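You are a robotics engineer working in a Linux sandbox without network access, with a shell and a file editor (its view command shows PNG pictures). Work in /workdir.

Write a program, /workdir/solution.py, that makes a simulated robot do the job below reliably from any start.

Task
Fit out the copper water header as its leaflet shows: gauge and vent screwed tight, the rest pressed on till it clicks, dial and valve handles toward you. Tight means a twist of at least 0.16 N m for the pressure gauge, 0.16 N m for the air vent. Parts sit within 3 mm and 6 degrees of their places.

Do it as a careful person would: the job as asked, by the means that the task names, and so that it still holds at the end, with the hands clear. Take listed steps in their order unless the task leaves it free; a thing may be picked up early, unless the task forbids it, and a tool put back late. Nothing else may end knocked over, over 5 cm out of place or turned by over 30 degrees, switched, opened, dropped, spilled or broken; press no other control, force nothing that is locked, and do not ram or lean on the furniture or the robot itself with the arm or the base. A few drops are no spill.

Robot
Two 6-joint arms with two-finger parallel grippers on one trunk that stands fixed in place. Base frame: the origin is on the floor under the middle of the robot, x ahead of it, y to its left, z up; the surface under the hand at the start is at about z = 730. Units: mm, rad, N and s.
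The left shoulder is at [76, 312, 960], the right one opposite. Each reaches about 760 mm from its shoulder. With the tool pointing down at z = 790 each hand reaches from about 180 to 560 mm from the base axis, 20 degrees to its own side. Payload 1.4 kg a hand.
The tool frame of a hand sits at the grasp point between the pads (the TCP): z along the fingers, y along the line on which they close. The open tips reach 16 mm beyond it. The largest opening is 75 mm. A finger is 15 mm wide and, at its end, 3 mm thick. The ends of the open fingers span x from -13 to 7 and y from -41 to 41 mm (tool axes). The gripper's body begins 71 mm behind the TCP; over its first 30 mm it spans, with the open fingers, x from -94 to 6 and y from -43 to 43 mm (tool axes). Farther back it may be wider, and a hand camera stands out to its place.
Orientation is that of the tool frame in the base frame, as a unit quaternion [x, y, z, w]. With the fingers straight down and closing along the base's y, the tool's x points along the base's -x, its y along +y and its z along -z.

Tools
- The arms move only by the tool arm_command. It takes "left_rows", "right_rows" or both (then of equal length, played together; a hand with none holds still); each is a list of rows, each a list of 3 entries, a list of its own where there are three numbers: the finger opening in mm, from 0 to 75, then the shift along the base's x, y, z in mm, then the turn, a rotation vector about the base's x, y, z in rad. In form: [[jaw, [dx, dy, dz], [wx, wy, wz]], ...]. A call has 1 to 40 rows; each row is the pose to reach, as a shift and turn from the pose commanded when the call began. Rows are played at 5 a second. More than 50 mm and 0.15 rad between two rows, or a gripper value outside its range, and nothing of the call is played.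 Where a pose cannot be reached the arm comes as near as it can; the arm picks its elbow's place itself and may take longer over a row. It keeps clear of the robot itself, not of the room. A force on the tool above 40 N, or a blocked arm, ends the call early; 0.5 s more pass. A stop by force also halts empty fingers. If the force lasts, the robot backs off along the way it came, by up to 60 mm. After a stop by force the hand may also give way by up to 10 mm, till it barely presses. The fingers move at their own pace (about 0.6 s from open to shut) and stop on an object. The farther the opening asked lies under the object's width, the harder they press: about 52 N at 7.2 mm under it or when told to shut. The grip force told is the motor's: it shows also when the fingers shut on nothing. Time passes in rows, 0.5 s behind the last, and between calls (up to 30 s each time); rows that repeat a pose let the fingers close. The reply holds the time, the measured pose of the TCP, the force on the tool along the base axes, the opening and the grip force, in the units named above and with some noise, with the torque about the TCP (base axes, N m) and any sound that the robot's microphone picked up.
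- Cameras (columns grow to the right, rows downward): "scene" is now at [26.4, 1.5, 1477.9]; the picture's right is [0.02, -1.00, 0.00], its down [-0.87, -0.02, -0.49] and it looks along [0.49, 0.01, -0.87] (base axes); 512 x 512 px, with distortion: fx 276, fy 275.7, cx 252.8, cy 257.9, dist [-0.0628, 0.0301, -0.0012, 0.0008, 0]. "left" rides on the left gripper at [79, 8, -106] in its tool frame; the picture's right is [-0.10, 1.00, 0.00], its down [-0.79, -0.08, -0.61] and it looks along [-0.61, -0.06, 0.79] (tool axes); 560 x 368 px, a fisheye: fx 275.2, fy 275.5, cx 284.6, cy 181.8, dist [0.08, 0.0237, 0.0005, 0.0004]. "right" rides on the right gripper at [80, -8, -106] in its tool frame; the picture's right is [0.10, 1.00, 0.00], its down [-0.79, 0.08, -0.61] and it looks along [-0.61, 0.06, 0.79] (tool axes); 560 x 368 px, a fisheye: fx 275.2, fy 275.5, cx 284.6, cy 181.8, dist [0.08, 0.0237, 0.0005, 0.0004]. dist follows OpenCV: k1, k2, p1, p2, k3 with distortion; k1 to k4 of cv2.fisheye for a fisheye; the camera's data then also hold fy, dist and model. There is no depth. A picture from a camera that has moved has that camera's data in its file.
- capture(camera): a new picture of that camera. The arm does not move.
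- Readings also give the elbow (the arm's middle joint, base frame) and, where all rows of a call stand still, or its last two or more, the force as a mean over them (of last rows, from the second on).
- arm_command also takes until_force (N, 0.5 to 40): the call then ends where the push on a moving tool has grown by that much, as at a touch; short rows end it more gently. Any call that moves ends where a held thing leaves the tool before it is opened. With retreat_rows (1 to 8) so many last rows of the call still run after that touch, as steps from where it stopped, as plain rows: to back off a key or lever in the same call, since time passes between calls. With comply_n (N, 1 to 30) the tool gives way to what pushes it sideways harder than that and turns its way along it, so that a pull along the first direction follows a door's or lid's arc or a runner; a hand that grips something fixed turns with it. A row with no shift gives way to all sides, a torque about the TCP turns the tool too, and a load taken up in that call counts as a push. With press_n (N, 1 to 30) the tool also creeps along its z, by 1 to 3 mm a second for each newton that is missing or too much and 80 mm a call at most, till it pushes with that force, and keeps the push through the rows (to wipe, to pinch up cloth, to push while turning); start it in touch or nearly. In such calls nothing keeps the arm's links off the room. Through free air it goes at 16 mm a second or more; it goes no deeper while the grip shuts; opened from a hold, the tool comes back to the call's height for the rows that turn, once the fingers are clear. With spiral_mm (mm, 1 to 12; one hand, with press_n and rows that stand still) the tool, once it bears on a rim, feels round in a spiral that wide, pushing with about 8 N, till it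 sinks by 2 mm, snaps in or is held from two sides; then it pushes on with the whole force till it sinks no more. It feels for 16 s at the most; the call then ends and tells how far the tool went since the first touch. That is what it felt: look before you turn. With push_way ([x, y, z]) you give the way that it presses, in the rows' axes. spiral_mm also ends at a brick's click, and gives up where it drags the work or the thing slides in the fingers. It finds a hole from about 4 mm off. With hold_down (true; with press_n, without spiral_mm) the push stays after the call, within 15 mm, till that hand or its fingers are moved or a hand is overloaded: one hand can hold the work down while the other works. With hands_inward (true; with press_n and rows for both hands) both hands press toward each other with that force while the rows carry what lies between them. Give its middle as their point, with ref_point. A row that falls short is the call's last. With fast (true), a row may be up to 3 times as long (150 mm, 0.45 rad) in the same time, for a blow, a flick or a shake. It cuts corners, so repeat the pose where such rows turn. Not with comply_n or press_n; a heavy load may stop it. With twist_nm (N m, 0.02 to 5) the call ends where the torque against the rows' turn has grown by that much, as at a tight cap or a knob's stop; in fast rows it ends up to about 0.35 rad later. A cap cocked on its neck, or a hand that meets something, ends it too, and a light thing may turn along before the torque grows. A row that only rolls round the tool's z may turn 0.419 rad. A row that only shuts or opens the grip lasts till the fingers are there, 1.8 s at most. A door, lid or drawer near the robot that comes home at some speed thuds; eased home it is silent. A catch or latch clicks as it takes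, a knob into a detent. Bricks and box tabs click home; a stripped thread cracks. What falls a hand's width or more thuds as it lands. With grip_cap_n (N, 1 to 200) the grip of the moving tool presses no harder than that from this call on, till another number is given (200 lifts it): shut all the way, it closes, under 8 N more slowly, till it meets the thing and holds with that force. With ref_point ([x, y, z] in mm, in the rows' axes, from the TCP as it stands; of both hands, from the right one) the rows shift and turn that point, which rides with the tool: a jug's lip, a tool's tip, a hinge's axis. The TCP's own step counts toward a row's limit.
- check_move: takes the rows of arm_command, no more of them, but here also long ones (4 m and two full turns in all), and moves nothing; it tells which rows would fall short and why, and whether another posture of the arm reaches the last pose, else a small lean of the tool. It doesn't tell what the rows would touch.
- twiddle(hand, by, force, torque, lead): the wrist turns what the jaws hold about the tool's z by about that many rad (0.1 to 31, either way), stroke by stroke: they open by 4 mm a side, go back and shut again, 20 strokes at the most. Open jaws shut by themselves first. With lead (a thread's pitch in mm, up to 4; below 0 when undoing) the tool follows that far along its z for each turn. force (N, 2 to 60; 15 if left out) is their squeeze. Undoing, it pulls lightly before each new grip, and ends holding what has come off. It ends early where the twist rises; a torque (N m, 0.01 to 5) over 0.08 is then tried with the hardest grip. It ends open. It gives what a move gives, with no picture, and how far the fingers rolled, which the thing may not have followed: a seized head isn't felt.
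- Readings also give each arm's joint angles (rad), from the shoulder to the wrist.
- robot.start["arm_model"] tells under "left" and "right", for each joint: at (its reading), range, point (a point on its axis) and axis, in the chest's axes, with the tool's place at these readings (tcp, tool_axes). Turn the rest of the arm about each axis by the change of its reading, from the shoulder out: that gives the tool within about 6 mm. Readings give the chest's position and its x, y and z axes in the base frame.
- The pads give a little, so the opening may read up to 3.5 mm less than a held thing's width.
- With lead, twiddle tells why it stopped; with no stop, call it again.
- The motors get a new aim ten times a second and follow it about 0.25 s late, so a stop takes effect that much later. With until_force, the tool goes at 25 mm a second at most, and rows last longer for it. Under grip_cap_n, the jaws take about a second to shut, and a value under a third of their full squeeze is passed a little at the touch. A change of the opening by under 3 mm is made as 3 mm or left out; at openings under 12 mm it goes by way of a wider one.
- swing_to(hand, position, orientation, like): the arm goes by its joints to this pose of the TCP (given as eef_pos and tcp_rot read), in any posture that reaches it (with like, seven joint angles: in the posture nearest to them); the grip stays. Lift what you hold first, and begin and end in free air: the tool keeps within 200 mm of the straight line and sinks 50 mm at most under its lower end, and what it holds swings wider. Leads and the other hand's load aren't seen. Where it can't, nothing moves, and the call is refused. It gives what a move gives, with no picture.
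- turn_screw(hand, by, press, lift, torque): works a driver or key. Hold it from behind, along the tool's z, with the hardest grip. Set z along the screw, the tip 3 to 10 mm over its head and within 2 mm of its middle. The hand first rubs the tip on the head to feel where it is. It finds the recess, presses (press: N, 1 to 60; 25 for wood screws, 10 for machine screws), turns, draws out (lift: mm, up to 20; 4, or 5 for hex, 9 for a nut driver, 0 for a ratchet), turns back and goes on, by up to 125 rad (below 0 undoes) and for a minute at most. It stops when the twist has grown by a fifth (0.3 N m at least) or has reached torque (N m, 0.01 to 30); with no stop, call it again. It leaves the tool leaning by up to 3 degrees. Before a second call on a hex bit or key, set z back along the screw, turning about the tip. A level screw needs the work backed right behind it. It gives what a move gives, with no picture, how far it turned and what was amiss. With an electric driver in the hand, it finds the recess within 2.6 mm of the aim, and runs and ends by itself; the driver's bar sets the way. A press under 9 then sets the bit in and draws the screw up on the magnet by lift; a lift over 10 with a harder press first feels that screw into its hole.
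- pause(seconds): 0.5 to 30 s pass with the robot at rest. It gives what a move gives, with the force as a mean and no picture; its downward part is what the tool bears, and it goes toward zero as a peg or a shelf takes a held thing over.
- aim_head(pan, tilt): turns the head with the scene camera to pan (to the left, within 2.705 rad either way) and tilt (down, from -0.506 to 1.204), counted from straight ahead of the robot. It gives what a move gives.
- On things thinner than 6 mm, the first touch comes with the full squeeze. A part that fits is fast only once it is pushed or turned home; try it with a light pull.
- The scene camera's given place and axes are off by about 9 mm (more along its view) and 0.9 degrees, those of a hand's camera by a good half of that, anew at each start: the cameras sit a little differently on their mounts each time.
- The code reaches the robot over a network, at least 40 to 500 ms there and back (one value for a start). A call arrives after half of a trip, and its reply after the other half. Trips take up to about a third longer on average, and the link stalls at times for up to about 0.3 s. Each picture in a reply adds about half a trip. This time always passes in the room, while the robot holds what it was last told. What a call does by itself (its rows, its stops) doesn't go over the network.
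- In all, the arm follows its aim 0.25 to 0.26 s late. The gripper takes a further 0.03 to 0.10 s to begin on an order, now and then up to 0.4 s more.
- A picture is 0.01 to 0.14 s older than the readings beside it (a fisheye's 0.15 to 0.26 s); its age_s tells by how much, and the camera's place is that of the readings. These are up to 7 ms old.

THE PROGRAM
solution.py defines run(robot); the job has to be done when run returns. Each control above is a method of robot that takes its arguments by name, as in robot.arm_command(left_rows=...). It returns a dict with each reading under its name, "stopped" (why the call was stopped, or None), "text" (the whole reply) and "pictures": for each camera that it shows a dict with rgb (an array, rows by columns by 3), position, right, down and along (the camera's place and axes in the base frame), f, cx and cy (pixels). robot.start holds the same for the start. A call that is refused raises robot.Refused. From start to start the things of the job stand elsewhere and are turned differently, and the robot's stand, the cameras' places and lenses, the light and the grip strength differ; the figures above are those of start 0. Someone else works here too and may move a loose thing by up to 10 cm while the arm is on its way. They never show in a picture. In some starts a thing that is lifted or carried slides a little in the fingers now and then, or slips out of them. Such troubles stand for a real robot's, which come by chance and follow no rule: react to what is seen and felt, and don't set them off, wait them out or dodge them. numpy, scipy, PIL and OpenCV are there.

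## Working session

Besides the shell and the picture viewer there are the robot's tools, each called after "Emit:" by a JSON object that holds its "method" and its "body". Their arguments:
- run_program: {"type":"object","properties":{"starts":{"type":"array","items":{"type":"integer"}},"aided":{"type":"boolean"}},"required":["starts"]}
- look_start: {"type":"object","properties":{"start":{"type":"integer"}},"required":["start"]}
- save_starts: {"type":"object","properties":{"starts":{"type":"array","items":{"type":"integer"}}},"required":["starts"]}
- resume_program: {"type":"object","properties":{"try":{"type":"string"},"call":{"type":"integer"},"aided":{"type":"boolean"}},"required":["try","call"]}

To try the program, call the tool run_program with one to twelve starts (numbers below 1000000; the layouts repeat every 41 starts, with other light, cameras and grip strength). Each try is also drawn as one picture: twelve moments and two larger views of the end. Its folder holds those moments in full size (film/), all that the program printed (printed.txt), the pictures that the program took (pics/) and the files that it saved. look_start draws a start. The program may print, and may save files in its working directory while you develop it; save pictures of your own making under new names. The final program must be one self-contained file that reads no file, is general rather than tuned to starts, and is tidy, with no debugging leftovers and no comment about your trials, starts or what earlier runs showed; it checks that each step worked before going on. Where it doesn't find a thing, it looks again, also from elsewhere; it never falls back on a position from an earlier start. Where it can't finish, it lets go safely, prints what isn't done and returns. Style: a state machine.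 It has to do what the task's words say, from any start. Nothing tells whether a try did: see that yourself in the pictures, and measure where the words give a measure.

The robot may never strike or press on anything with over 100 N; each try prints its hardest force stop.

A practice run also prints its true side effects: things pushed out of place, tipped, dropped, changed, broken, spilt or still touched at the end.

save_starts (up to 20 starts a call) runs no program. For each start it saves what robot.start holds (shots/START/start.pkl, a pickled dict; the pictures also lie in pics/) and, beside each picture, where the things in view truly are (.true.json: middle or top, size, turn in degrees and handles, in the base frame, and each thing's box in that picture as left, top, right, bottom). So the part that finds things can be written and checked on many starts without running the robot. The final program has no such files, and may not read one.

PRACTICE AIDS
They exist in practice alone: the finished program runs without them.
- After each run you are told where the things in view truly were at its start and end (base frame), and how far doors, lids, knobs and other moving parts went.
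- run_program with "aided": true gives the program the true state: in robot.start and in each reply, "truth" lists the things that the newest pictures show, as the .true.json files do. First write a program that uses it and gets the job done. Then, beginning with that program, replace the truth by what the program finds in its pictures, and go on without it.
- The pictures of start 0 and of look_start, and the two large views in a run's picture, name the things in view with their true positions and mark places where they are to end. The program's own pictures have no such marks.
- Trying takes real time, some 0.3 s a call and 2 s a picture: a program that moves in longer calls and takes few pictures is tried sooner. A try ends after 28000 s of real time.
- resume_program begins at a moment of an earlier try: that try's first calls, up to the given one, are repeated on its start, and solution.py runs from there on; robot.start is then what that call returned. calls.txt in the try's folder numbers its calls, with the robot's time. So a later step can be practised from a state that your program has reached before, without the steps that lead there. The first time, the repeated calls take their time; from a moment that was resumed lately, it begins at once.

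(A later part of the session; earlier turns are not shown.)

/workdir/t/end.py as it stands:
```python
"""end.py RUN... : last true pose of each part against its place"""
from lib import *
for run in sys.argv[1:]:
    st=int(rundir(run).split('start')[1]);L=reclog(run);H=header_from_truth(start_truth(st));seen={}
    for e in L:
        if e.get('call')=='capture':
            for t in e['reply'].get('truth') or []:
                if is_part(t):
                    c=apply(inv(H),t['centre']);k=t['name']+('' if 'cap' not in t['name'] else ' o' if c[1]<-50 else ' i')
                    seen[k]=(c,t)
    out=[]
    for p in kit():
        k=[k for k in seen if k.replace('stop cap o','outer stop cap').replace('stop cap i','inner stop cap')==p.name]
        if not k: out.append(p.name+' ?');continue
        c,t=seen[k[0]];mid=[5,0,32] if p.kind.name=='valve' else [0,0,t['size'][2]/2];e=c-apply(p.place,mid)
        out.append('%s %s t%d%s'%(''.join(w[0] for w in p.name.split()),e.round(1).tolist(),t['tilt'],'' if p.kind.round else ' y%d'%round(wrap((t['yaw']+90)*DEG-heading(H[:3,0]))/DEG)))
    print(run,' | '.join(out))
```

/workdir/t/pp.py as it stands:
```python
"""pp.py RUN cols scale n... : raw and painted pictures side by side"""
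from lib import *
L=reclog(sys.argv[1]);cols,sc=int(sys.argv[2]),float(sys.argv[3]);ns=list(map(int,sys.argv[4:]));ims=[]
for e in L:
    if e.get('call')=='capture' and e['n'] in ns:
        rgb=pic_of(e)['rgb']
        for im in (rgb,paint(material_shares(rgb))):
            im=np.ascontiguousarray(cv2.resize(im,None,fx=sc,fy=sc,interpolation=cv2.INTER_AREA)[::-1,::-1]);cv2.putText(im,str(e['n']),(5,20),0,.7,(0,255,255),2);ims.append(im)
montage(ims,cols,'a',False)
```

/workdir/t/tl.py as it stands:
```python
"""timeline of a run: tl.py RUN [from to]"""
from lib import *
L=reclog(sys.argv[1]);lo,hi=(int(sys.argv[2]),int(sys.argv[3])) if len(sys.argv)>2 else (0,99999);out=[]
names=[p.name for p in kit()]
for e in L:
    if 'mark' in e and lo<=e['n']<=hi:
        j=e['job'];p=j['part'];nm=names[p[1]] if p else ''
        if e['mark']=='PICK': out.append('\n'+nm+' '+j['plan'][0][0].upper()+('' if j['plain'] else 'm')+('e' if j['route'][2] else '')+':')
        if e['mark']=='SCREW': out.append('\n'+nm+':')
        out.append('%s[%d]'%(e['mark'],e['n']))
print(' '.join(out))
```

```bash
cd /workdir && ./py t/tl.py 061_start291 | cut -c1-1500; ./py t/ev.py 061_start291 235 310 | cut -c1-220 | head -70
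```

```text
ORIENT[0] SURVEY[4] CHOOSE[25] 
pressure gauge Rm: PICK[25] CARRY[33] PUT_DOWN[35] CHOOSE[41] 
pressure gauge L: PICK[41] CARRY[53] PUT_DOWN[56] CHOOSE[63] 
pressure gauge L: PICK[63] CARRY[71] SET_ON[73] CHOOSE[105] 
pressure gauge: SCREW[105] CHECK[218] CHOOSE[218] 
air vent R: PICK[218] CARRY[227] PUT_DOWN[230] CHOOSE[236] 
air vent R: PICK[236] CARRY[244] RECOVER[245] CHOOSE[246] SEEK[246] CHOOSE[250] CHOOSE[250] SEEK[250] CHOOSE[254] CHOOSE[254] SEEK[254] CHOOSE[258] CHOOSE[258] SEEK[258] CHOOSE[262] CHOOSE[262] SEEK[262] CHOOSE[266] CHOOSE[266] 
outer stop cap R: PICK[266] CARRY[275] SET_ON[277] PRESS[289] CHECK[297] CHOOSE[297] 
inner stop cap Lm: PICK[297] CARRY[307] PUT_DOWN[309] CHOOSE[317] 
inner stop cap L: PICK[317] CARRY[327] SET_ON[329] PRESS[345] CHECK[352] CHOOSE[352] 
orange valve R: PICK[352] CARRY[365] PUT_DOWN[367] CHOOSE[373] 
orange valve R: PICK[373] CARRY[381] PUT_DOWN[383] CHOOSE[393] 
orange valve R: PICK[393] CARRY[401] SET_ON[403] PRESS[413] CHECK[423] CHOOSE[425] 
white valve Lm: PICK[425] CARRY[437] PUT_DOWN[439] CHOOSE[447] 
white valve L: PICK[447] CARRY[455] SET_ON[457] PRESS[467] CHECK[479] CHOOSE[481] 
blue valve L: PICK[481] CARRY[489] PUT_DOWN[491] CHOOSE[498] 
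blue valve L: PICK[498] CARRY[506] SET_ON[508] PRESS[519] CHECK[529] CHOOSE[531] 
red valve L: PICK[531] CARRY[539] PUT_DOWN[542] CHOOSE[548] 
red valve L: PICK[548] CARRY[557] SET_ON[559] PRESS[572] CHECK[583] CHOOSE[585] 
orange pipe L: PICK[585] CARRY[593] SET_ON[595] PRESS[613] CHECK[623] CHOOSE[623] 
white pipe L: PICK[623] CARRY[632] SET_ON[634] PRESS[651] CHECK[663] CHOOSE[663] 
blue pipe L: PICK[663] CARRY[672] SET_ON[674] PRESS[689] CHECK[702] CHOOSE[702] 
red pipe L: PICK[702] CARRY[710] SET_ON[712] PRESS[727] CHECK[736] CHOOSE[736] INSPECT[736] FINISH[740] END[742]
236 PUT_DOWN let_go r sure 0.98 air vent [-0.03  0.25  0.96] tilt 0.8/0.0 foot 0
238 PICK follow r sure 0.99 air vent [ 0.06 -0.97  0.46] tilt 0.2/0.0 foot 0
240 PICK follow r sure 0.97 air vent [ 0.21 -0.69  0.22] tilt 0.3/0.0 foot 0
244 PICK pick r sure 0.95 air vent held 0.98 [-0.08 -1.02  0.07] tilt 0.4/0.0 foot 28
248 SEEK look_at r sure 0.97 air vent LOST
250 SEEK look_at r sure 0.96 air vent LOST
252 SEEK look_at r sure 0.94 air vent LOST
254 SEEK look_at r sure 0.97 air vent LOST
256 SEEK look_at r sure 0.98 air vent LOST
258 SEEK look_at r sure 0.96 air vent LOST
260 SEEK look_at r sure 0.92 air vent LOST
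262 SEEK look_at r sure 0.97 air vent LOST
264 SEEK look_at r sure 0.98 air vent LOST
266 SEEK look_at r sure 0.96 air vent LOST
268 PICK follow r sure 0.97 outer stop cap [-0.25 -0.92 -0.05] tilt 1.0/0.0 foot 0
270 PICK follow r sure 0.93 outer stop cap [-0.05 -0.66 -0.37] tilt 1.2/0.0 foot 0
275 PICK pick r sure 0.94 outer stop cap held 0.96 [-0.15 -0.31 -0.28] tilt 1.1/1.0 foot 27
277 CARRY watch_load r sure 0.98 outer stop cap held 0.95 [-0.28  0.03 -0.41] tilt 0.4/1.0 foot 105
280 SET_ON watch_load r sure 0.97 outer stop cap held 0.96 [ 0.1  -0.08 -0.51] tilt 0.1/1.0 foot 85
297 PRESS let_go r sure 0.97 outer stop cap [ 0.14  0.05 -0.46] tilt 0.4/0.0 foot 60
301 PICK follow l sure 0.96 inner stop cap [ 0.16  0.21 -1.16] tilt 0.6/0.0 foot 0
303 PICK follow l sure 0.95 inner stop cap [ 0.03 -0.04 -1.07] tilt 0.4/0.0 foot 0
307 PICK pick l sure 0.94 inner stop cap held 0.97 [ 0.02 -0.03 -0.86] tilt 0.2/0.0 foot 28
309 CARRY watch_load l sure 0.93 inner stop cap held 0.94 [ 0.46 -0.63 -0.81] tilt 0.5/1.0 foot 28
```

```bash
cd /workdir && ./py t/end.py $(ls runs | grep ^061) 2>&1 | cut -c1-260; ./py t/gz.py $(ls runs | grep ^061) 2>&1 | cut -c1-200 | tail -30
```

```text
061_start287 pg [0.0, 0.0, 0.5] t0 y0 | av [0.0, 0.0, 0.0] t0 | osc [0.0, 0.0, 0.0] t0 | isc [0.0, 0.0, 0.0] t0 | ov [0.0, 0.0, 0.0] t0 y0 | wv [0.0, 0.0, 0.0] t1 y0 | bv [0.0, 0.0, 0.0] t1 y1 | rv [0.0, 0.0, 0.0] t1 y0 | op [0.0, 0.0, 0.0] t0 | wp [-1.0, 1.0,
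061_start289 pg [0.0, 0.0, 0.5] t0 y0 | av [0.0, 0.0, 0.0] t0 | osc [0.0, 0.0, 0.0] t0 | isc [0.0, 0.0, 0.0] t0 | ov [0.0, 0.0, 0.0] t1 y1 | wv [0.0, -1.0, 0.0] t1 y1 | bv [0.0, 0.0, 0.0] t0 y0 | rv [0.0, 0.0, 0.0] t0 y0 | op [0.0, -1.0, 0.0] t1 | wp [-1.0, -2
061_start290 pg [0.0, 0.0, 0.5] t0 y0 | av [0.0, 0.0, 0.0] t0 | osc [0.0, 0.0, 0.0] t0 | isc [0.0, 0.0, 0.0] t0 | ov [0.0, 0.0, 0.0] t0 y1 | wv [0.0, 0.0, 0.0] t1 y0 | bv [0.0, 0.0, 0.0] t0 y1 | rv [0.0, 0.0, 0.0] t1 y1 | op [-1.0, 0.0, 0.0] t0 | wp [-1.0, 0.0
061_start291 pg [0.0, 0.0, 0.5] t0 y1 | av [-47.0, -56.0, -75.0] t90 | osc [0.0, 0.0, 0.0] t0 | isc [0.0, 0.0, 0.0] t0 | ov [0.0, 0.0, 0.0] t0 y0 | wv [0.0, 0.0, 0.0] t1 y1 | bv [0.0, 0.0, 0.0] t1 y1 | rv [0.0, 0.0, 0.0] t1 y0 | op [0.0, 0.0, 0.0] t0 | wp [-1.
061_start293 pg [0.0, 0.0, 0.5] t0 y0 | av [0.0, 0.0, 0.0] t0 | osc [0.0, 0.0, 0.0] t0 | isc [0.0, 0.0, 0.0] t0 | ov [0.0, 0.0, 0.0] t0 y0 | wv [0.0, 0.0, 0.0] t0 y0 | bv [0.0, 0.0, 0.0] t1 y1 | rv [0.0, 0.0, 0.0] t0 y-1 | op [-1.0, 0.0, 0.0] t0 | wp [0.0, 0.0
061_start301 pg [0.0, 0.0, 0.5] t0 y1 | av [0.0, 0.0, 0.0] t0 | osc [0.0, 0.0, 0.0] t0 | isc [0.0, 0.0, 0.0] t0 | ov [0.0, 0.0, 0.0] t1 y1 | wv [0.0, 0.0, 0.0] t1 y0 | bv [0.0, 0.0, 0.0] t1 y0 | rv [0.0, 0.0, 0.0] t0 y0 | op [-1.0, 1.0, 0.0] t1 | wp [-1.0, 1.0
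061_start302 pg [0.0, 0.0, 0.5] t0 y0 | av [0.0, 0.0, 0.0] t0 | osc [0.0, 0.0, 0.0] t0 | isc [0.0, 0.0, 0.0] t0 | ov [0.0, 0.0, 0.0] t0 y-1 | wv [0.0, 0.0, 0.0] t1 y0 | bv [0.0, 0.0, 0.0] t0 y1 | rv [0.0, 0.0, 0.0] t1 y0 | op [0.0, 0.0, 0.0] t0 | wp [-1.0, 0.0
061_start305 pg [0.0, 0.0, 0.5] t0 y0 | av [0.0, 0.0, 0.0] t0 | osc [0.0, 0.0, 0.0] t0 | isc [0.0, 0.0, 0.0] t0 | ov [0.0, 0.0, 0.0] t0 y0 | wv [0.0, 0.0, 0.0] t0 y-1 | bv [0.0, 0.0, 0.0] t0 y0 | rv [0.0, 0.0, 0.0] t1 y1 | op [0.0, 0.0, 0.0] t0 | wp [0.0, 0.0,
061_start307 pg [0.0, 0.0, 0.5] t0 y0 | av [0.0, 0.0, 0.0] t0 | osc [0.0, 0.0, 0.0] t0 | isc [0.0, 0.0, 0.0] t0 | ov [0.0, 0.0, 0.0] t0 y-1 | wv [0.0, 0.0, 0.0] t1 y0 | bv [0.0, 0.0, 0.0] t1 y0 | rv [0.0, 0.0, 0.0] t0 y-1 | op [0.0, 0.0, 0.0] t0 | wp [-1.0, 1.
061_start310 pg [0.0, 0.0, 0.5] t0 y0 | av [0.0, 0.0, 0.0] t0 | osc [0.0, 0.0, 0.0] t0 | isc [0.0, 0.0, 0.0] t0 | ov [0.0, 0.0, 0.0] t1 y0 | wv [0.0, 0.0, 0.0] t0 y0 | bv [0.0, 0.0, 0.0] t1 y1 | rv [0.0, 0.0, 0.0] t1 y1 | op [-1.0, 1.0, 0.0] t1 | wp [0.0, 0.0,
061_start312 pg [0.0, 0.0, 0.5] t0 y0 | av [0.0, 0.0, 0.0] t0 | osc [0.0, 0.0, 0.0] t0 | isc [0.0, 0.0, 0.0] t0 | ov [0.0, 0.0, 0.0] t1 y0 | wv [0.0, 0.0, 0.0] t0 y0 | bv [0.0, 0.0, 0.0] t1 y1 | rv [0.0, 0.0, 0.0] t1 y0 | op [-1.0, 0.0, 0.0] t1 | wp [0.0, 0.0,
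061_start313 pg [0.0, 0.0, 0.5] t0 y0 | av [0.0, 0.0, 0.0] t0 | osc [0.0, 0.0, 0.0] t0 | isc [0.0, 0.0, 0.0] t0 | ov [0.0, 0.0, 0.0] t0 y0 | wv [0.0, 0.0, 0.0] t0 y-1 | bv [0.0, 0.0, 0.0] t0 y0 | rv [0.0, 0.0, 0.0] t1 y1 | op [0.0, 0.0, 0.0] t0 | wp [0.0, 0.0,
061_start287 228 0.0 -> 0.0 | dz -0.0 0° z 850.5 F 0.6 | dz -3.5 1° z 849.6 F 2.2 | dz 0.2 104° z 848.9 F 5.4 w 47.0
061_start289 206 1.0 -> 0.0 | dz 0.0 0° z 852.8 F -0.1 | dz -4.2 0° z 852.1 F 9.5 | dz -0.2 130° z 851.3 F 8.4 w 46.9
061_start290 218 0.0 -> 0.0 | dz 0.0 0° z 852.6 F 0.4 | dz -4.2 1° z 851.6 F 2.7 | dz -0.4 116° z 850.7 F 6.9 w 47.0
061_start291 218 -1.0 -> -1.0 | dz -0.0 0° z 851.3 F 0.9 | dz -4.5 1° z 849.9 F 2.9 | dz -0.3 103° z 849.3 F 2.5 w 47.2
061_start293 213 -1.0 -> 0.0 | dz 0.0 0° z 852.5 F -0.1 | dz -4.9 1° z 851.4 F 5.3 | dz -1.6 114° z 848.8 F 3.6 w 47.2
061_start301 184 -1.0 -> -1.0 | dz 0.0 0° z 850.5 F 0.0 | dz -4.8 1° z 849.0 F 8.0 | dz -1.5 112° z 846.5 F 8.7 w 46.8
061_start302 193 0.0 -> 0.0 | dz -0.0 0° z 854.4 F 1.0 | dz -4.4 0° z 853.6 F 8.4 | dz 0.1 114° z 853.1 F 7.0 w 46.9
061_start305 212 0.0 -> 0.0 | dz 0.0 0° z 853.1 F -0.4 | dz -4.3 0° z 852.4 F 5.5 | dz -0.5 119° z 851.0 F 2.7 w 47.0
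061_start307 221 0.0 -> 0.0 | dz 0.0 0° z 852.8 F 1.4 | dz -4.4 1° z 851.8 F 6.6 | dz -1.0 112° z 850.7 F 4.5 w 47.0
061_start310 221 1.0 -> 0.0 | dz 0.0 0° z 852.1 F 0.5 | dz -4.0 0° z 851.5 F 9.9 | dz 0.5 116° z 851.6 F 7.8 w 47.0
061_start312 197 0.0 -> 0.0 | dz -0.0 0° z 851.0 F 2.9 | dz -4.0 0° z 850.3 F 6.8 | dz -0.8 110° z 849.3 F 7.9 w 47.0
061_start313 202 0.0 -> 0.0 | dz 0.0 0° z 850.6 F 1.5 | dz -4.3 0° z 849.9 F 6.4 | dz -1.2 113° z 848.0 F 6.1 w 46.9
```

```bash
cd /workdir && ./py t/pp.py 061_start291 2 1.5 248 250 && cat src/h_grasps.py && cat src/c_things.py
```

```text
# --------------------------------------------------------------------------
# Grasps, and the hand-overs by way of the bench that bring a part to its place.
# --------------------------------------------------------------------------

PLAY = 13.0  # mm by which the fingers open wider than the part
# Where the usual way to close in on a part fails: with less play, or askew, so that the fingers swing the part round.
SHIFTS = [(7, 0)] + [(play, side * skew * DEG) for play, skew in ((17, 11), (24, 23), (38, 38)) for side in (1, -1)]


def circle(count):
    return np.arange(count) * 2 * np.pi / count


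def lying(height, roll=0.0):
    """A part on its side, with its axis along x at this height."""
    return pose([0, 0, height]) @ spin(EY, np.pi / 2) @ spin(EZ, roll)


class Kind:
    """A kind of part: its shape, how it rests, and the tool's poses in its frame that hold it.

    A hold is (frame, azimuths, width, pad): the pad's point (x, z) goes to the frame's origin, and the
    fingers close across the frame's z.  Plain holds serve for all; makeshifts only fetch a part.
    The entry is how far above its place the part first meets what takes it.  Lookalikes leave its bulk where it is."""

    def __init__(self, name, shape, length, entry, rests, holds, makeshifts):
        self.name, self.shape, self.entry = name, shape, entry
        self.threaded, self.round = name in ("vent", "gauge"), name in ("vent", "cap", "pipe")
        self.twins = spin(EZ, circle(32 if self.round else 1))
        self.middle, self.reversal = np.array([0, 0, length / 2]), pose([0, 0, length]) @ spin(EX, np.pi)
        self.rests = np.array([pose(-apply(T, self.middle) * [1, 1, 0]) @ T for T in [np.eye(4)] + rests])
        bulk = pose([0, 0, 51], frame_along(EX, EZ)) if name == "gauge" else pose(self.middle)
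        spins, flips = grid(circle(1 if self.round else 18), circle(2))
        self.lookalikes = bulk @ spin(EZ, spins) @ spin(EX, flips) @ inv(bulk)
        points, found = shape.surface(1.5)[0].astype(np.float32), []
        for plain, group in ((True, holds), (False, makeshifts)):
            for frame, azimuths, width, (x, z) in group:
                for G in frame @ tool_axes(*grid(azimuths, circle(48 if plain else 96))) @ pose([-x, 0, -z]):
                    contact = self._contact(apply(inv(G).astype(np.float32), points), width)
                    if contact > (10 if plain else 6):
                        found.append((G, width, plain, 4 / contact + (0 if plain else 1 + max(z - 9, 0) / 2)))
        self.grasps, self.widths, self.plain, self.flaws = map(np.array, zip(*found))

    @staticmethod
    def _contact(points, width):
        """The length along which the pads bear on the part, or 0 if anything else is in their way."""
        x, y, z = points[:, 0], np.abs(points[:, 1]), points[:, 2]
        inset = np.minimum(np.minimum(FINGER_TIP - z, FINGER_FRONT - x), x - np.interp(z, FINGER_Z, FINGER_BACK))
        bearing = points[(inset > 0) & (y > width / 2 - 1.5) & (z > -12)]
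        if len(bearing) < 6 or z.min() < -54 or (y[inset > -2] > width / 2 + 0.5).any():
            return 0.0
        return np.hypot(np.ptp(bearing[:, 0]), np.ptp(bearing[:, 2]))

    def load(self, grasp):
        """Balls in the tool's frame that cover the part."""
        points = apply(inv(grasp), self.shape.surface(8)[0])
        return np.column_stack([points, np.full(len(points), 0.5)])

    def awkwardness(self, grasps):
        """What it costs to set the part on with these grasps: the hand is to be steep and to see its foot and handle."""
        lean = angle_between(grasps[:, :3, 2], -EZ)
        sight = angle_between(apply(grasps, CAMERA) - self.middle, EZ)
        costs = lean ** 2 / 2 + 6 * (lean > 49 * DEG) + 2.5 * np.maximum(45 * DEG - sight, 0)
        costs += (self.name == "valve") * 0.3 * heading(apply(grasps, CAMERA)) ** 2
        return np.where((sight > 24 * DEG) & (lean < 80 * DEG), costs, np.inf)

    def turned(self, rest, count):
        """A rest in so many headings, or in one if they are all alike."""
        return spin(EZ, circle(1 if self.round and abs(rest[2, 2]) > 0.9 else count)) @ rest


@lru_cache(None)
def kind_of(name):
    def at(height, axis=EZ):
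        return pose([0, 0, height], frame_along(axis, EZ if axis is EX else EX))

    def inverted(length):
        return pose([0, 0, length]) @ spin(EY, np.pi)

    def by_ends(length):
        return pose([0, 0, length / 2]) @ spin(EX, np.pi / 2)

    deep, tip, shallow, edge = (-2.0, -2.0), (1.7, 8.5), (1.7, 10.5), (1.7, 12.0)
    one = [0.0]
    if name == "valve":
        return Kind(name, valve_shape(RED), 64, 21, [lying(13, 67.5 * DEG), lying(13, -67.5 * DEG), inverted(64)],
                    [(at(5), circle(16), 26, tip), (at(58.5), circle(16), 26, tip), (at(55), circle(16), 26, deep)],
                    [(at(z), circle(32), 26, pad) for z in (4, 60) for pad in (shallow, edge)]
                    + [(by_ends(64), one, 64, pad) for pad in (tip, (1.7, 14.0), (1.7, 18.0))])
    if name == "cap":
        return Kind(name, cap_shape(), 30, 21, [lying(13), inverted(30)], [(at(z), one, 26, tip) for z in (15, 19)],
                    [(at(z), one, 26, pad) for z in (15, 24) for pad in (tip, edge)]
                    + [(by_ends(30), one, 30, pad) for pad in (tip, edge)])
    if name == "pipe":
        return Kind(name, pipe_shape(RED), 90, 22, [lying(7.7)],
                    [(at(z), one, 15.5, pad) for z in (60, 76) for pad in (shallow, deep)],
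                    [(at(z), one, 15.5, edge) for z in (15, 45, 75)])
    if name == "vent":
        return Kind(name, vent_shape(), 72, 10, [lying(16)], [(at(46), one, 31.8, pad) for pad in ((1.7, 6.0), deep)],
                    [(at(z), one, 31.8, pad) for z in (33, 54) for pad in (tip, shallow)]
                    + [(at(z), one, 20.5, pad) for z in (10, 14) for pad in (tip, shallow)])
    case, faces = pose([0, 0, 51], frame_along(EX, EZ)), [np.pi / 2, -np.pi / 2]
    return Kind(name, gauge_shape(), 75, 10, [lying(11), lying(11, np.pi)],
                [(at(51), [0, np.pi], 47.8, pad) for pad in (shallow, (0.0, 5.0))] + [(at(57), faces, 22, (0.0, 2.0))],
                [(case, circle(32), 47.8, pad) for pad in (shallow, (1.7, 15.0), (1.7, 19.0))]
                + [(at(51), faces, 22, (1.7, z)) for z in (10, 25)]
                + [(at(z), circle(16), 20.5, pad) for z in (11, 16) for pad in (tip, shallow)])


def jaw_for(width, play=PLAY):
    """The opening with which the fingers pass over a part."""
    return min(width + play, OPEN)


def skewed(tools, skew, part_pose):
    """Tool poses turned about their fingertips, such that a lying part will swing or a standing one tip."""
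    axes = unit(np.cross(tools[..., :3, 1], EZ)) if abs(part_pose[2, 2]) > 0.9 else EZ
    tips = pose(apply(tools, [1.7, 0, 8.5]))
    return tips @ pose(R=turn(skew * axes)) @ inv(tips) @ tools


def tool_costs(arm, room, T, jaw, lift=30, slack=0.0):
    """What it costs to stand at the tool poses T and to rise from them by lift; inf where it can't be done."""
    costs = np.full(len(T), np.inf)
    lowest = apply(T, [[85, 0, -116], [-78, 0, -80]])[..., 2].min(-1)
    k = np.flatnonzero((T[:, 2, 2] < 0.2 + slack / 20) & (np.abs(T[:, 2, 1]) < 0.6) & (lowest > BENCH_Z + 23 - slack))
    (q, ok), (high, ok_high) = arm.solve(T[k]), arm.solve(raised(T[k], lift))
    ok = np.minimum(ok, ok_high) + slack / 100
    good = (ok > 0.025) & (np.abs(q - high).max(-1) < 1)
    k, q, high, ok = k[good], q[good], high[good], ok[good]
    for some in np.array_split(np.arange(len(k)), len(k) // 1500 + 1) if len(k) else ():
        gap = room.clearance(arm, q[some], jaw) + slack
        near = (gap > 0.5) & (T[k[some], 0, 3] < 400)
        gap[near] = np.minimum(gap[near], 10 * (body_gap(arm.side, high[some[near]], jaw) + slack))
        costs[k[some]] = np.where(gap > 0.5, 4 / (np.abs(gap) + 0.5) + 0.05 / ok[some], np.inf)
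    return costs + 4 * np.abs(T[:, 2, 1])


def hold_costs(arm, room, kind, poses, grasps, jaws, lift=30, slack=0.0, skew=0.0):
    """For the part at each pose and each grasp: the cost, and the tool's pose (a round part offers many)."""
    T = (poses[:, None] @ kind.twins)[:, :, None] @ grasps
    T, costs = skewed(T, skew, poses[0]) if skew else T, np.full(T.shape[:3], np.inf)
    for jaw in set(jaws):
        k = jaws == jaw
        costs[:, :, k] = tool_costs(arm, room, T[:, :, k].reshape(-1, 4, 4), jaw, lift, slack).reshape(-1, T.shape[1], k.sum())
    best = costs.argmin(1)
    return costs.min(1), np.take_along_axis(T, best[:, None, :, None, None], 1)[:, 0]


def kind_costs(arm, room, kind, poses, chosen, lift=30, play=PLAY, skew=0.0):
    """hold_costs for some of the kind's own grasps, with their flaws."""
    jaws = np.array([jaw_for(width, play) for width in kind.widths[chosen]])
    costs, tools = hold_costs(arm, room, kind, poses, kind.grasps[chosen], jaws, lift, 0, skew)
    return costs + kind.flaws[chosen] + 2 * (play != PLAY) + 8 * abs(skew), tools


class Route:
    """The carries that bring a part to its place, by way of rests on the bench where need be.

    With no place to go to yet (an errand), the part has to be put down on a steady rest."""

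    def __init__(self, arms, room, kind, place, spots, errand=False):
        self.arms, self.room, self.kind, self.place, self.spots, self.errand = arms, room, kind, place, spots, errand
        rests = np.vstack([kind.turned(rest, 16) for rest in kind.rests if rest[2, 2] > -0.9])
        self.rests = (pose(spots)[:, None] @ rests).reshape(-1, 4, 4)
        upright = self.rests[:, 2, 2] > 0.9
        self.tolls = 1.5 + 1.0 * (kind.round & ~upright)
        self.shaky = upright & (kind.name not in ("valve", "cap"))
        self.table = {side: np.full((len(self.rests), len(kind.grasps)), np.nan, np.float32) for side in arms}
        awkward = np.where(kind.plain, kind.awkwardness(kind.grasps), np.inf)
        usable, self.finals, self.levels, self.tried = np.isfinite(awkward), {}, [], []
        for side, arm in arms.items():
            self.finals[side] = awkward.copy()
            self.finals[side][usable] += kind_costs(arm, room, kind, place[None], usable, kind.entry + 24)[0][0]

    def _costs(self, side, rows, columns):
        """The table of each rest's cost for each grasp, worked out as far as it is asked for."""
        rows, columns, table = np.flatnonzero(rows), np.flatnonzero(columns), self.table[side]
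        unknown = np.isnan(table[np.ix_(rows, columns)])
        rows, columns = rows[unknown.any(1)], columns[unknown.any(0)]
        count = min(len(rows), len(rows) * len(columns) * len(self.kind.twins) // 40000 + 1)
        for some in np.array_split(rows, count) if len(rows) else ():
            table[np.ix_(some, columns)] = kind_costs(self.arms[side], self.room, self.kind, self.rests[some], columns)[0]
        return np.nan_to_num(table, nan=np.inf, posinf=np.inf)

    def _remaining(self, depth):
        """For each rest, the cost of going on from it with at most so many more put-downs."""
        while len(self.levels) <= depth:
            ahead = dict(self.finals)
            for side in self.arms if self.levels else ():
                onward = self._costs(side, np.isfinite(self.levels[-1]), self.kind.plain) + self.levels[-1][:, None]
                ahead[side] = np.minimum(ahead[side], onward.min(0))
            self.levels.append(self.tolls + np.min(
                [(self._costs(s, self.tolls > 0, np.isfinite(ahead[s])) + ahead[s]).min(1) for s in self.arms], 0))
        return np.where(self.errand & self.shaky, np.inf, self.levels[depth])

    def first(self, picks):
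        """Given each arm's cost of each grasp: the best route's cost, and the arm and grasp that begin it."""
        totals = {side: picks[side] + (np.inf if self.errand else self.finals[side]) for side in self.arms}
        for depth in range(3 if len(self.rests) else 0):
            if min(t.min() for t in totals.values()) < (5, 9, np.inf)[depth]:
                break
            left = self._remaining(depth)
            for side in self.arms:
                onward = self._costs(side, np.isfinite(left), np.isfinite(picks[side])) + left[:, None]
                totals[side] = np.minimum(totals[side], picks[side] + onward.min(0))
        side = min(totals, key=lambda s: totals[s].min())
        return totals[side].min(), side, totals[side].argmin()

    def goal(self, side, grasp, jaw, may_set_on):
        """Where the part, as it is held now, goes next: its pose there, and whether that is its place."""
        def costs_at(poses, lift=30):
            costs, tools = hold_costs(self.arms[side], self.room, self.kind, poses, grasp[None], np.array([jaw]), lift, 2)
            return costs[:, 0], tools[:, 0] @ inv(grasp)

        def balked(poses):
            """What it costs to come back to where the part couldn't be put down."""
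            return sum(25 * (np.linalg.norm(apply(poses, self.kind.middle) - point, axis=1) < 45) for point in self.tried)

        options = []
        if may_set_on and not self.errand:
            costs, poses = costs_at(self.place[None], self.kind.entry + 24)
            options.append((costs[0] + self.kind.awkwardness(grasp[None])[0], poses[0], True))
        if len(self.rests) and (self.levels or not options or not np.isfinite(options[0][0])):
            costs, poses = costs_at(self.rests)
            costs = costs + balked(poses) + np.minimum(self._remaining(max(len(self.levels) - 1, 0)), 30 + 9 * self.shaky)
            options.append((costs.min(), poses[costs.argmin()], False))
            # If it fits no rest, it is laid down as flat as the hand can bring it.
            T = tool_axes(*grid(circle(12), np.arange(-30, 91, 15) * DEG)) @ inv(grasp)
            T = pose(-apply(T, self.kind.middle) * [1, 1, 0]) @ T
            T = pose(np.outer(-apply(T, self.kind.shape.surface(4)[0])[..., 2].min(1), EZ)) @ T
            T = (pose(self.spots)[:, None] @ T).reshape(-1, 4, 4)
            height = apply(T, self.kind.middle)[:, 2] - BENCH_Z
            costs = tool_costs(self.arms[side], self.room, T @ grasp, jaw) + balked(T) + height + 40
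            options.append((costs.min(), T[costs.argmin()], False))
        cost, goal, final = min(options, key=lambda option: option[0], default=(np.inf, None, False))
        return (goal, final) if np.isfinite(cost) else (None, False)


def turning_tool(centre, azimuth, lean):
    """The tool with which a threaded part is turned, its pads at centre."""
    return pose(centre) @ tool_axes(azimuth, lean) @ pose([0, 0, -2])


def stroke_range(arm, room, centre, jaw):
    """The cost, the tool's lean and its first and last azimuth for the best clockwise strokes round an upright axis."""
    azimuths, best = heading(centre - shoulder(arm.side)) + np.arange(120, -121, -4) * DEG, (np.inf, 0, 0, 0)
    for lean in np.arange(0, 57, 7) * DEG:
        q, ok = arm.solve(turning_tool(centre, azimuths, lean))
        ok = np.minimum(ok, arm.solve(turning_tool(centre + 8 * EZ, azimuths, lean))[1])
        good = np.concatenate([[0], (ok > 0.06) & (room.clearance(arm, q, jaw) > 4), [0]])
        for first, end in np.flatnonzero(np.diff(good)).reshape(-1, 2):
            span = azimuths[first] - azimuths[end - 1]
            if span > 91 * DEG:
                wanted = (184 if span > 183 * DEG else 92) * DEG
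                middle = (azimuths[first] + azimuths[end - 1]) / 2
                best = min(best, (np.pi / wanted + 3 * lean - 0.3 * span, lean, middle + wanted / 2, middle - wanted / 2))
    return best


def pushing_tools(point):
    """Tool poses in which the lowest corner of the shut fingertips is at a point."""
    T = tool_axes(*grid(circle(36), np.arange(12, 56, 6) * DEG))
    return pose(point) @ T @ pose([1.5 - FINGER_FRONT, 0, -FINGER_TIP])
# --------------------------------------------------------------------------
# The kit.  A part's frame sits at its lower end, z along it, x toward its handle or dial.
# The header's frame sits on the bench under its middle, y toward the gauge's end.
# --------------------------------------------------------------------------

BENCH_Z = 730.0
STUB_TOP, SOCKET_TOP = 81.0, 65.0


def collet(material):
    return [Cone(0, 1, 12.9, 12.9, material, ends=((8.2, BORE), None)), Cone(1, 5.5, 13, 13, BLACK)]


def threaded_foot():
    return [Cone(0, 11, 5.6, 5.6, BRASS), hexagon(11, 23, 18, BRASS)]


def valve_shape(colour):
    return Shape(collet(colour) + [
        Cone(5.5, 22, 12.9, 12.9, colour), Cone(22, 42, 12.6, 12.6, BRASS),
        Cone(42, 64, 12.9, 12.9, colour, ends=(None, (8.2, BORE))),
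        Cone(12, 18.5, 3, 3, BRASS, pose([0, 0, 32], frame_along(EX, EZ))),
        rounded_box((18, 23), (-5, 5), (16, 48), 1.3, colour)])


def pipe_shape(colour):
    return Shape([Cone(0, 90, 7.7, 7.7, colour, ends=((5.7, BORE), (5.7, BORE)))])


def cap_shape():
    return Shape(collet(BRASS) + [Cone(5.5, 26.8, 12.9, 12.9, BRASS), Cone(26.8, 30, 12.9, 10, BRASS)])


def vent_shape():
    return Shape(threaded_foot() + [Cone(23, 26, 13, 15.8, BRASS), Cone(26, 60, 15.8, 15.8, BRASS),
                                    Cone(60, 63, 15.8, 13, BRASS), Cone(63, 72, 4.6, 4.6, RED)])


def gauge_shape():
    case = pose([0, 0, 51], frame_along(EX, EZ))
    return Shape(threaded_foot() + [
        Cone(23, 29, 5, 5, BRASS), Cone(-11, -9.5, 22.3, 23.8, BLACK, case), Cone(-9.5, 9.5, 23.8, 23.8, BLACK, case),
        Cone(9.5, 11, 23.8, 22.5, BLACK, case, (None, (21.9, DIAL)))])


def header_shape():
    solids = [Cone(-213, 213, 14.1, 14.1, COPPER, pose([0, 0, 33.1], frame_along(EY)))]
    for y in range(-125, 126, 50):
        at = pose([0, y, 0])
        solids += [Cone(38, 53, 10.4, 10.4, COPPER, at), Cone(53, 55, 10.4, 8.4, COPPER, at),
                   Cone(55, STUB_TOP - 1, 7.7, 7.7, COPPER, at), Cone(STUB_TOP - 1, STUB_TOP, 7.7, 6.7, COPPER, at)]
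    for side in (1, -1):
        solids += [Cone(38, SOCKET_TOP, 11.9, 11.9, BRASS, pose([0, 190 * side, 0]), (None, (6.5, BORE))),
                   rounded_box((-20, 20), (158 * side - 7.2, 158 * side + 7.2), (12, 49.7), 1.5, BLACK)]
    return Shape(solids)


HEADER = header_shape()
TIMBER = Shape([box((-30, 30), (-225, 225), (0, 14), WOOD), box((-125, 84), (265, 305), (0, 28), WOOD),
                box((-125, 84), (-305, -265), (0, 28), WOOD)])
LEAFLET = Shape([Block([[x + d, y, z] for x, z in ((0, 3), (143, 263)) for y in (-210, 210) for d in (0, 1)], PAPER)])
OTHER_KIT = Shape([box((-118, -92), (392, 418), (0, 15), OTHER), box((-48, -22), (392, 418), (0, 15), OTHER),
                   box((50, 100), (386, 409), (0, 31), OTHER), box((-165, 140), (460, 820), (0, 62), OTHER),
                   Block([[x, y, z] for x, z in ((195, 0), (338, 265), (390, 0)) for y in (370, 795)], OTHER)])
BENCH_LOW, BENCH_HIGH = np.array([-222.0, -350.0]), np.array([480.0, 868.0])
PLATE = Shape([box((-100, 156), (-436, 436), (790, 860), ROBOT)])
```

View /workdir/v/a.png

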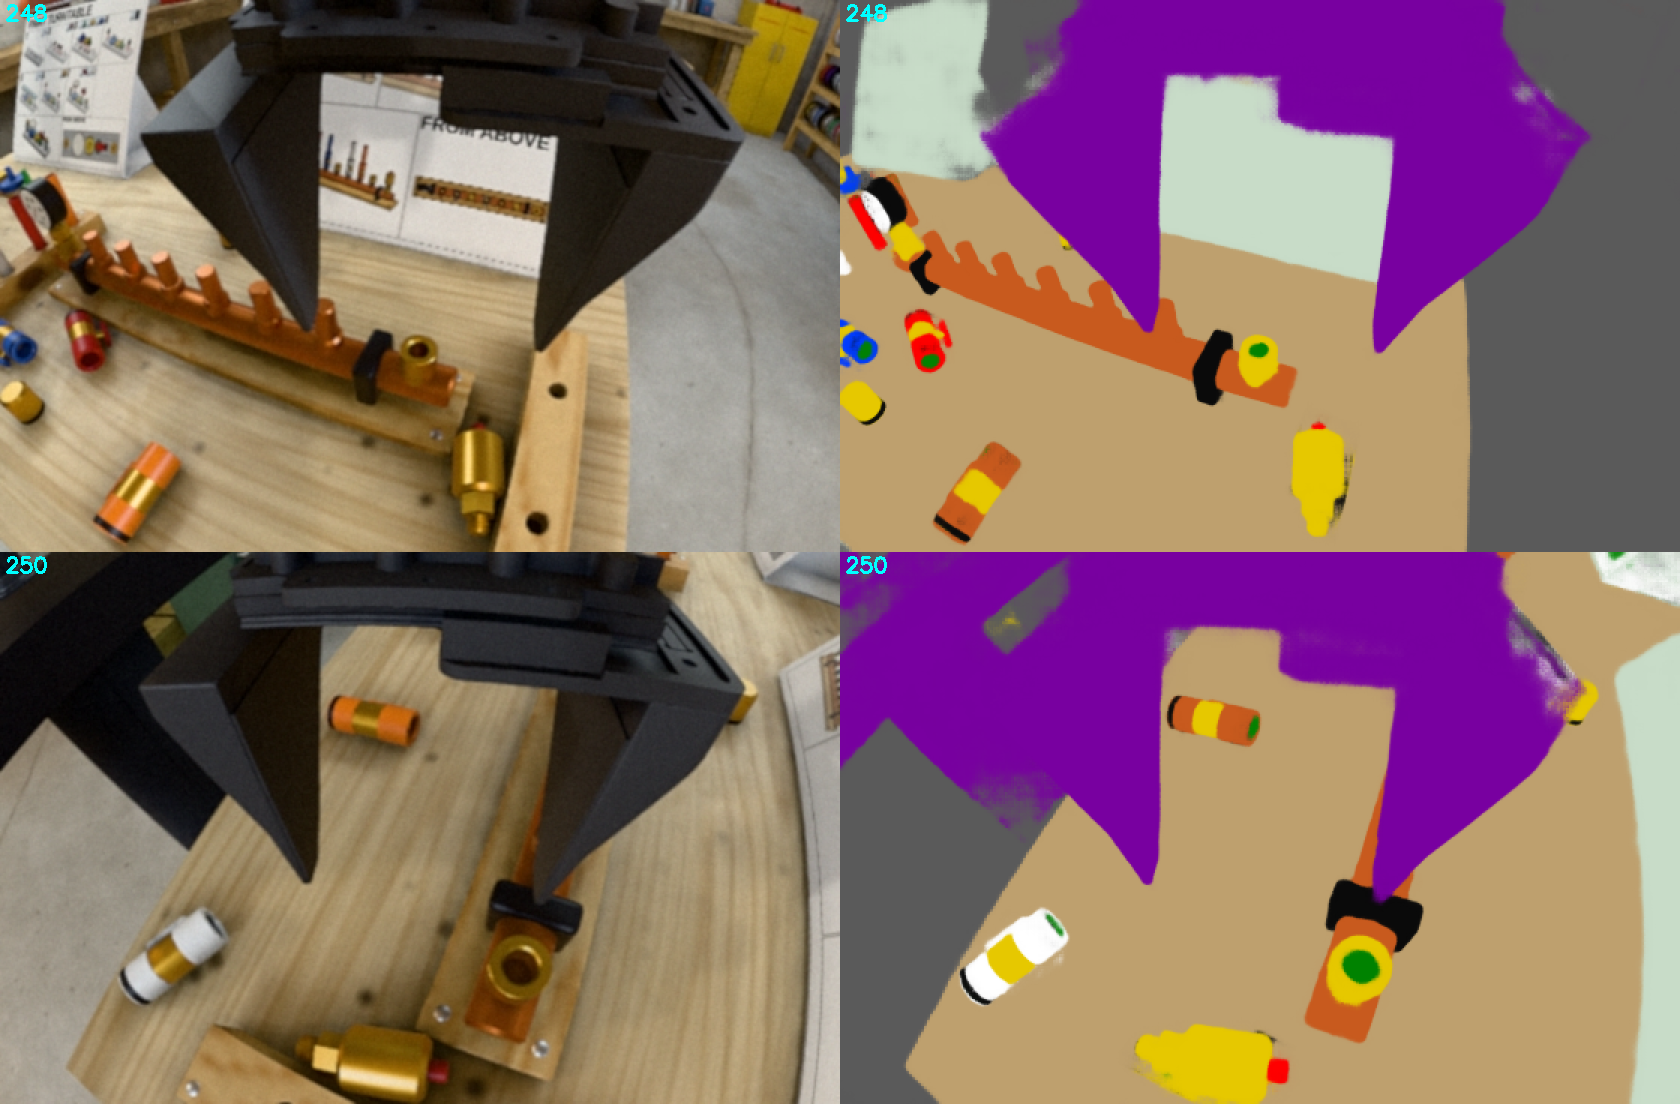

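```bash
cd /workdir && ls t/ && head -c 2500 t/lib.py && grep -l plan_for t/*.py; sed -n 1,60p src/g_kinematics.py
```

```text
aid.py
at.py
bench.py
bsum.py
bv.py
calls.py
collect.py
cv.py
d.py
e1.py
end.py
ends.py
ev.py
fa.py
fd.py
ff.py
fl.py
fp.py
full.py
g1.py
gs.py
gs2.py
gt.py
gv.py
gy.py
gz.py
hd.py
hg.py
hp.py
ih.py
ihs.py
ins.py
jk.py
jk2.py
jk3.py
jn.py
k.py
l4.py
lb.py
leafall.py
ls.py
mc.py
n5.py
off.py
once.py
one.py
pp.py
pr.py
q.py
sim.py
sl.py
slide.py
slip.py
slip2.py
snaps.py
so.py
st.py
stops.py
sv.py
tl.py
top.py
tq.py
v4.py
vt.py
x1.py
x2.py
x3.py
x4.py
x5.py
xl.py
yaw.py
yaw2.py
yaw3.py
# --------------------------------------------------------------------------
# The arms: kinematics, their bulk, and paths that keep it clear of the room.
# --------------------------------------------------------------------------

SIGN = {"left": 1, "right": -1}
JOINT_LOW = np.array([-2.583, -1.536, 0.035, -1.536, 0.035, -2.059])
JOINT_HIGH = np.array([3.019, 2.059, 3.054, 1.536, 3.107, 2.059])
UPPER_ARM, FOREARM, FOREARM_KINK = 264.0, np.hypot(245, 60), np.arctan2(60, 245)
WRIST_LINK, HAND_LENGTH, HAND_OFFSET = 74.0, 166.3, 44.0
STIFFNESS = np.array([380, 380, 250, 11, 11, 11]) * 1000.0  # N mm for each rad that a joint trails its aim
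OPEN = 75.0
CAMERA = np.array([79.0, 0, -106])


def shoulder(side):
    return np.array([60.0, 300.0 * SIGN[side], 960.0])


def links(side, q, stand=np.eye(4)):
    """Frames of the six links and of the tool; q may hold many postures."""
    s, q = SIGN[side], np.asarray(q, float)
    base = stand @ pose(shoulder(side)) @ spin(EZ, -s * q[..., 0])
    upper = base @ pose([20, 0, 0]) @ spin(EY, q[..., 1])
    fore = upper @ pose([0, 0, UPPER_ARM]) @ spin(EY, q[..., 2] - np.pi / 2)
    wrist = fore @ pose([245, 0, 60]) @ spin(EY, q[..., 3])
    swivel = wrist @ pose([WRIST_LINK, 0, 0]) @ spin(EZ, s * (q[..., 4] - np.pi / 2))
    roll = swivel @ spin(EX, -s * q[..., 5])
    tool = roll @ pose([HAND_LENGTH, 0, -HAND_OFFSET], np.array([-EZ, EY, EX]).T)
    return base, upper, fore, wrist, swivel, roll, tool


def forward(side, q):
    return links(side, q)[-1]


def inverse(side, T, offsets=0):
    """Postures for tool poses, and the room (rad) that each leaves to the nearest limit."""
    s = SIGN[side]
    x, y, z = T[..., :3, 0], T[..., :3, 1], T[..., :3, 2]
    w = T[..., :3, 3] - HAND_LENGTH * z - HAND_OFFSET * x - shoulder(side)
    azimuth = heading(w)
    cos, sin = np.cos(azimuth), np.sin(azimuth)
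    pitch = np.arctan2(-z[..., 2], z[..., 0] * cos + z[..., 1] * sin)
    pitch = np.where(pitch < -2, pitch + 2 * np.pi, pitch)
    swivel = np.arcsin(np.clip(z[..., 1] * cos - z[..., 0] * sin, -1, 1))
    out = np.hypot(w[..., 0], w[..., 1]) - 20 - WRIST_LINK * np.cos(pitch)
    up = w[..., 2] + WRIST_LINK * np.sin(pitch)
    span = np.hypot(out, up)
    bend = np.arccos(np.clip((span ** 2 - UPPER_ARM ** 2 - FOREARM ** 2) / (2 * UPPER_ARM * FOREARM), -1, 1))
    lean = np.arctan2(out, up) - np.arctan2(FOREARM * np.sin(bend), UPPER_ARM + FOREARM * np.cos(bend))
    top = np.stack([np.sin(pitch) * cos, np.sin(pitch) * sin, np.cos(pitch)], -1)
    roll = np.arctan2((top * y).sum(-1), -(top * x).sum(-1))
    elbow = bend + FOREARM_KINK
    q = np.stack([-s * azimuth, lean, elbow, pitch - lean - elbow + np.pi / 2, np.pi / 2 + s * swivel, -s * roll], -1)
    q = q - offsets
    room = np.minimum(q - JOINT_LOW, JOINT_HIGH - q).min(-1)
    room = np.minimum(room, (UPPER_ARM + FOREARM - span) / 150)
    return q, np.minimum(room, 1.25 - np.abs(swivel))

head: cannot open 't/lib.py' for reading: No such file or directory
```

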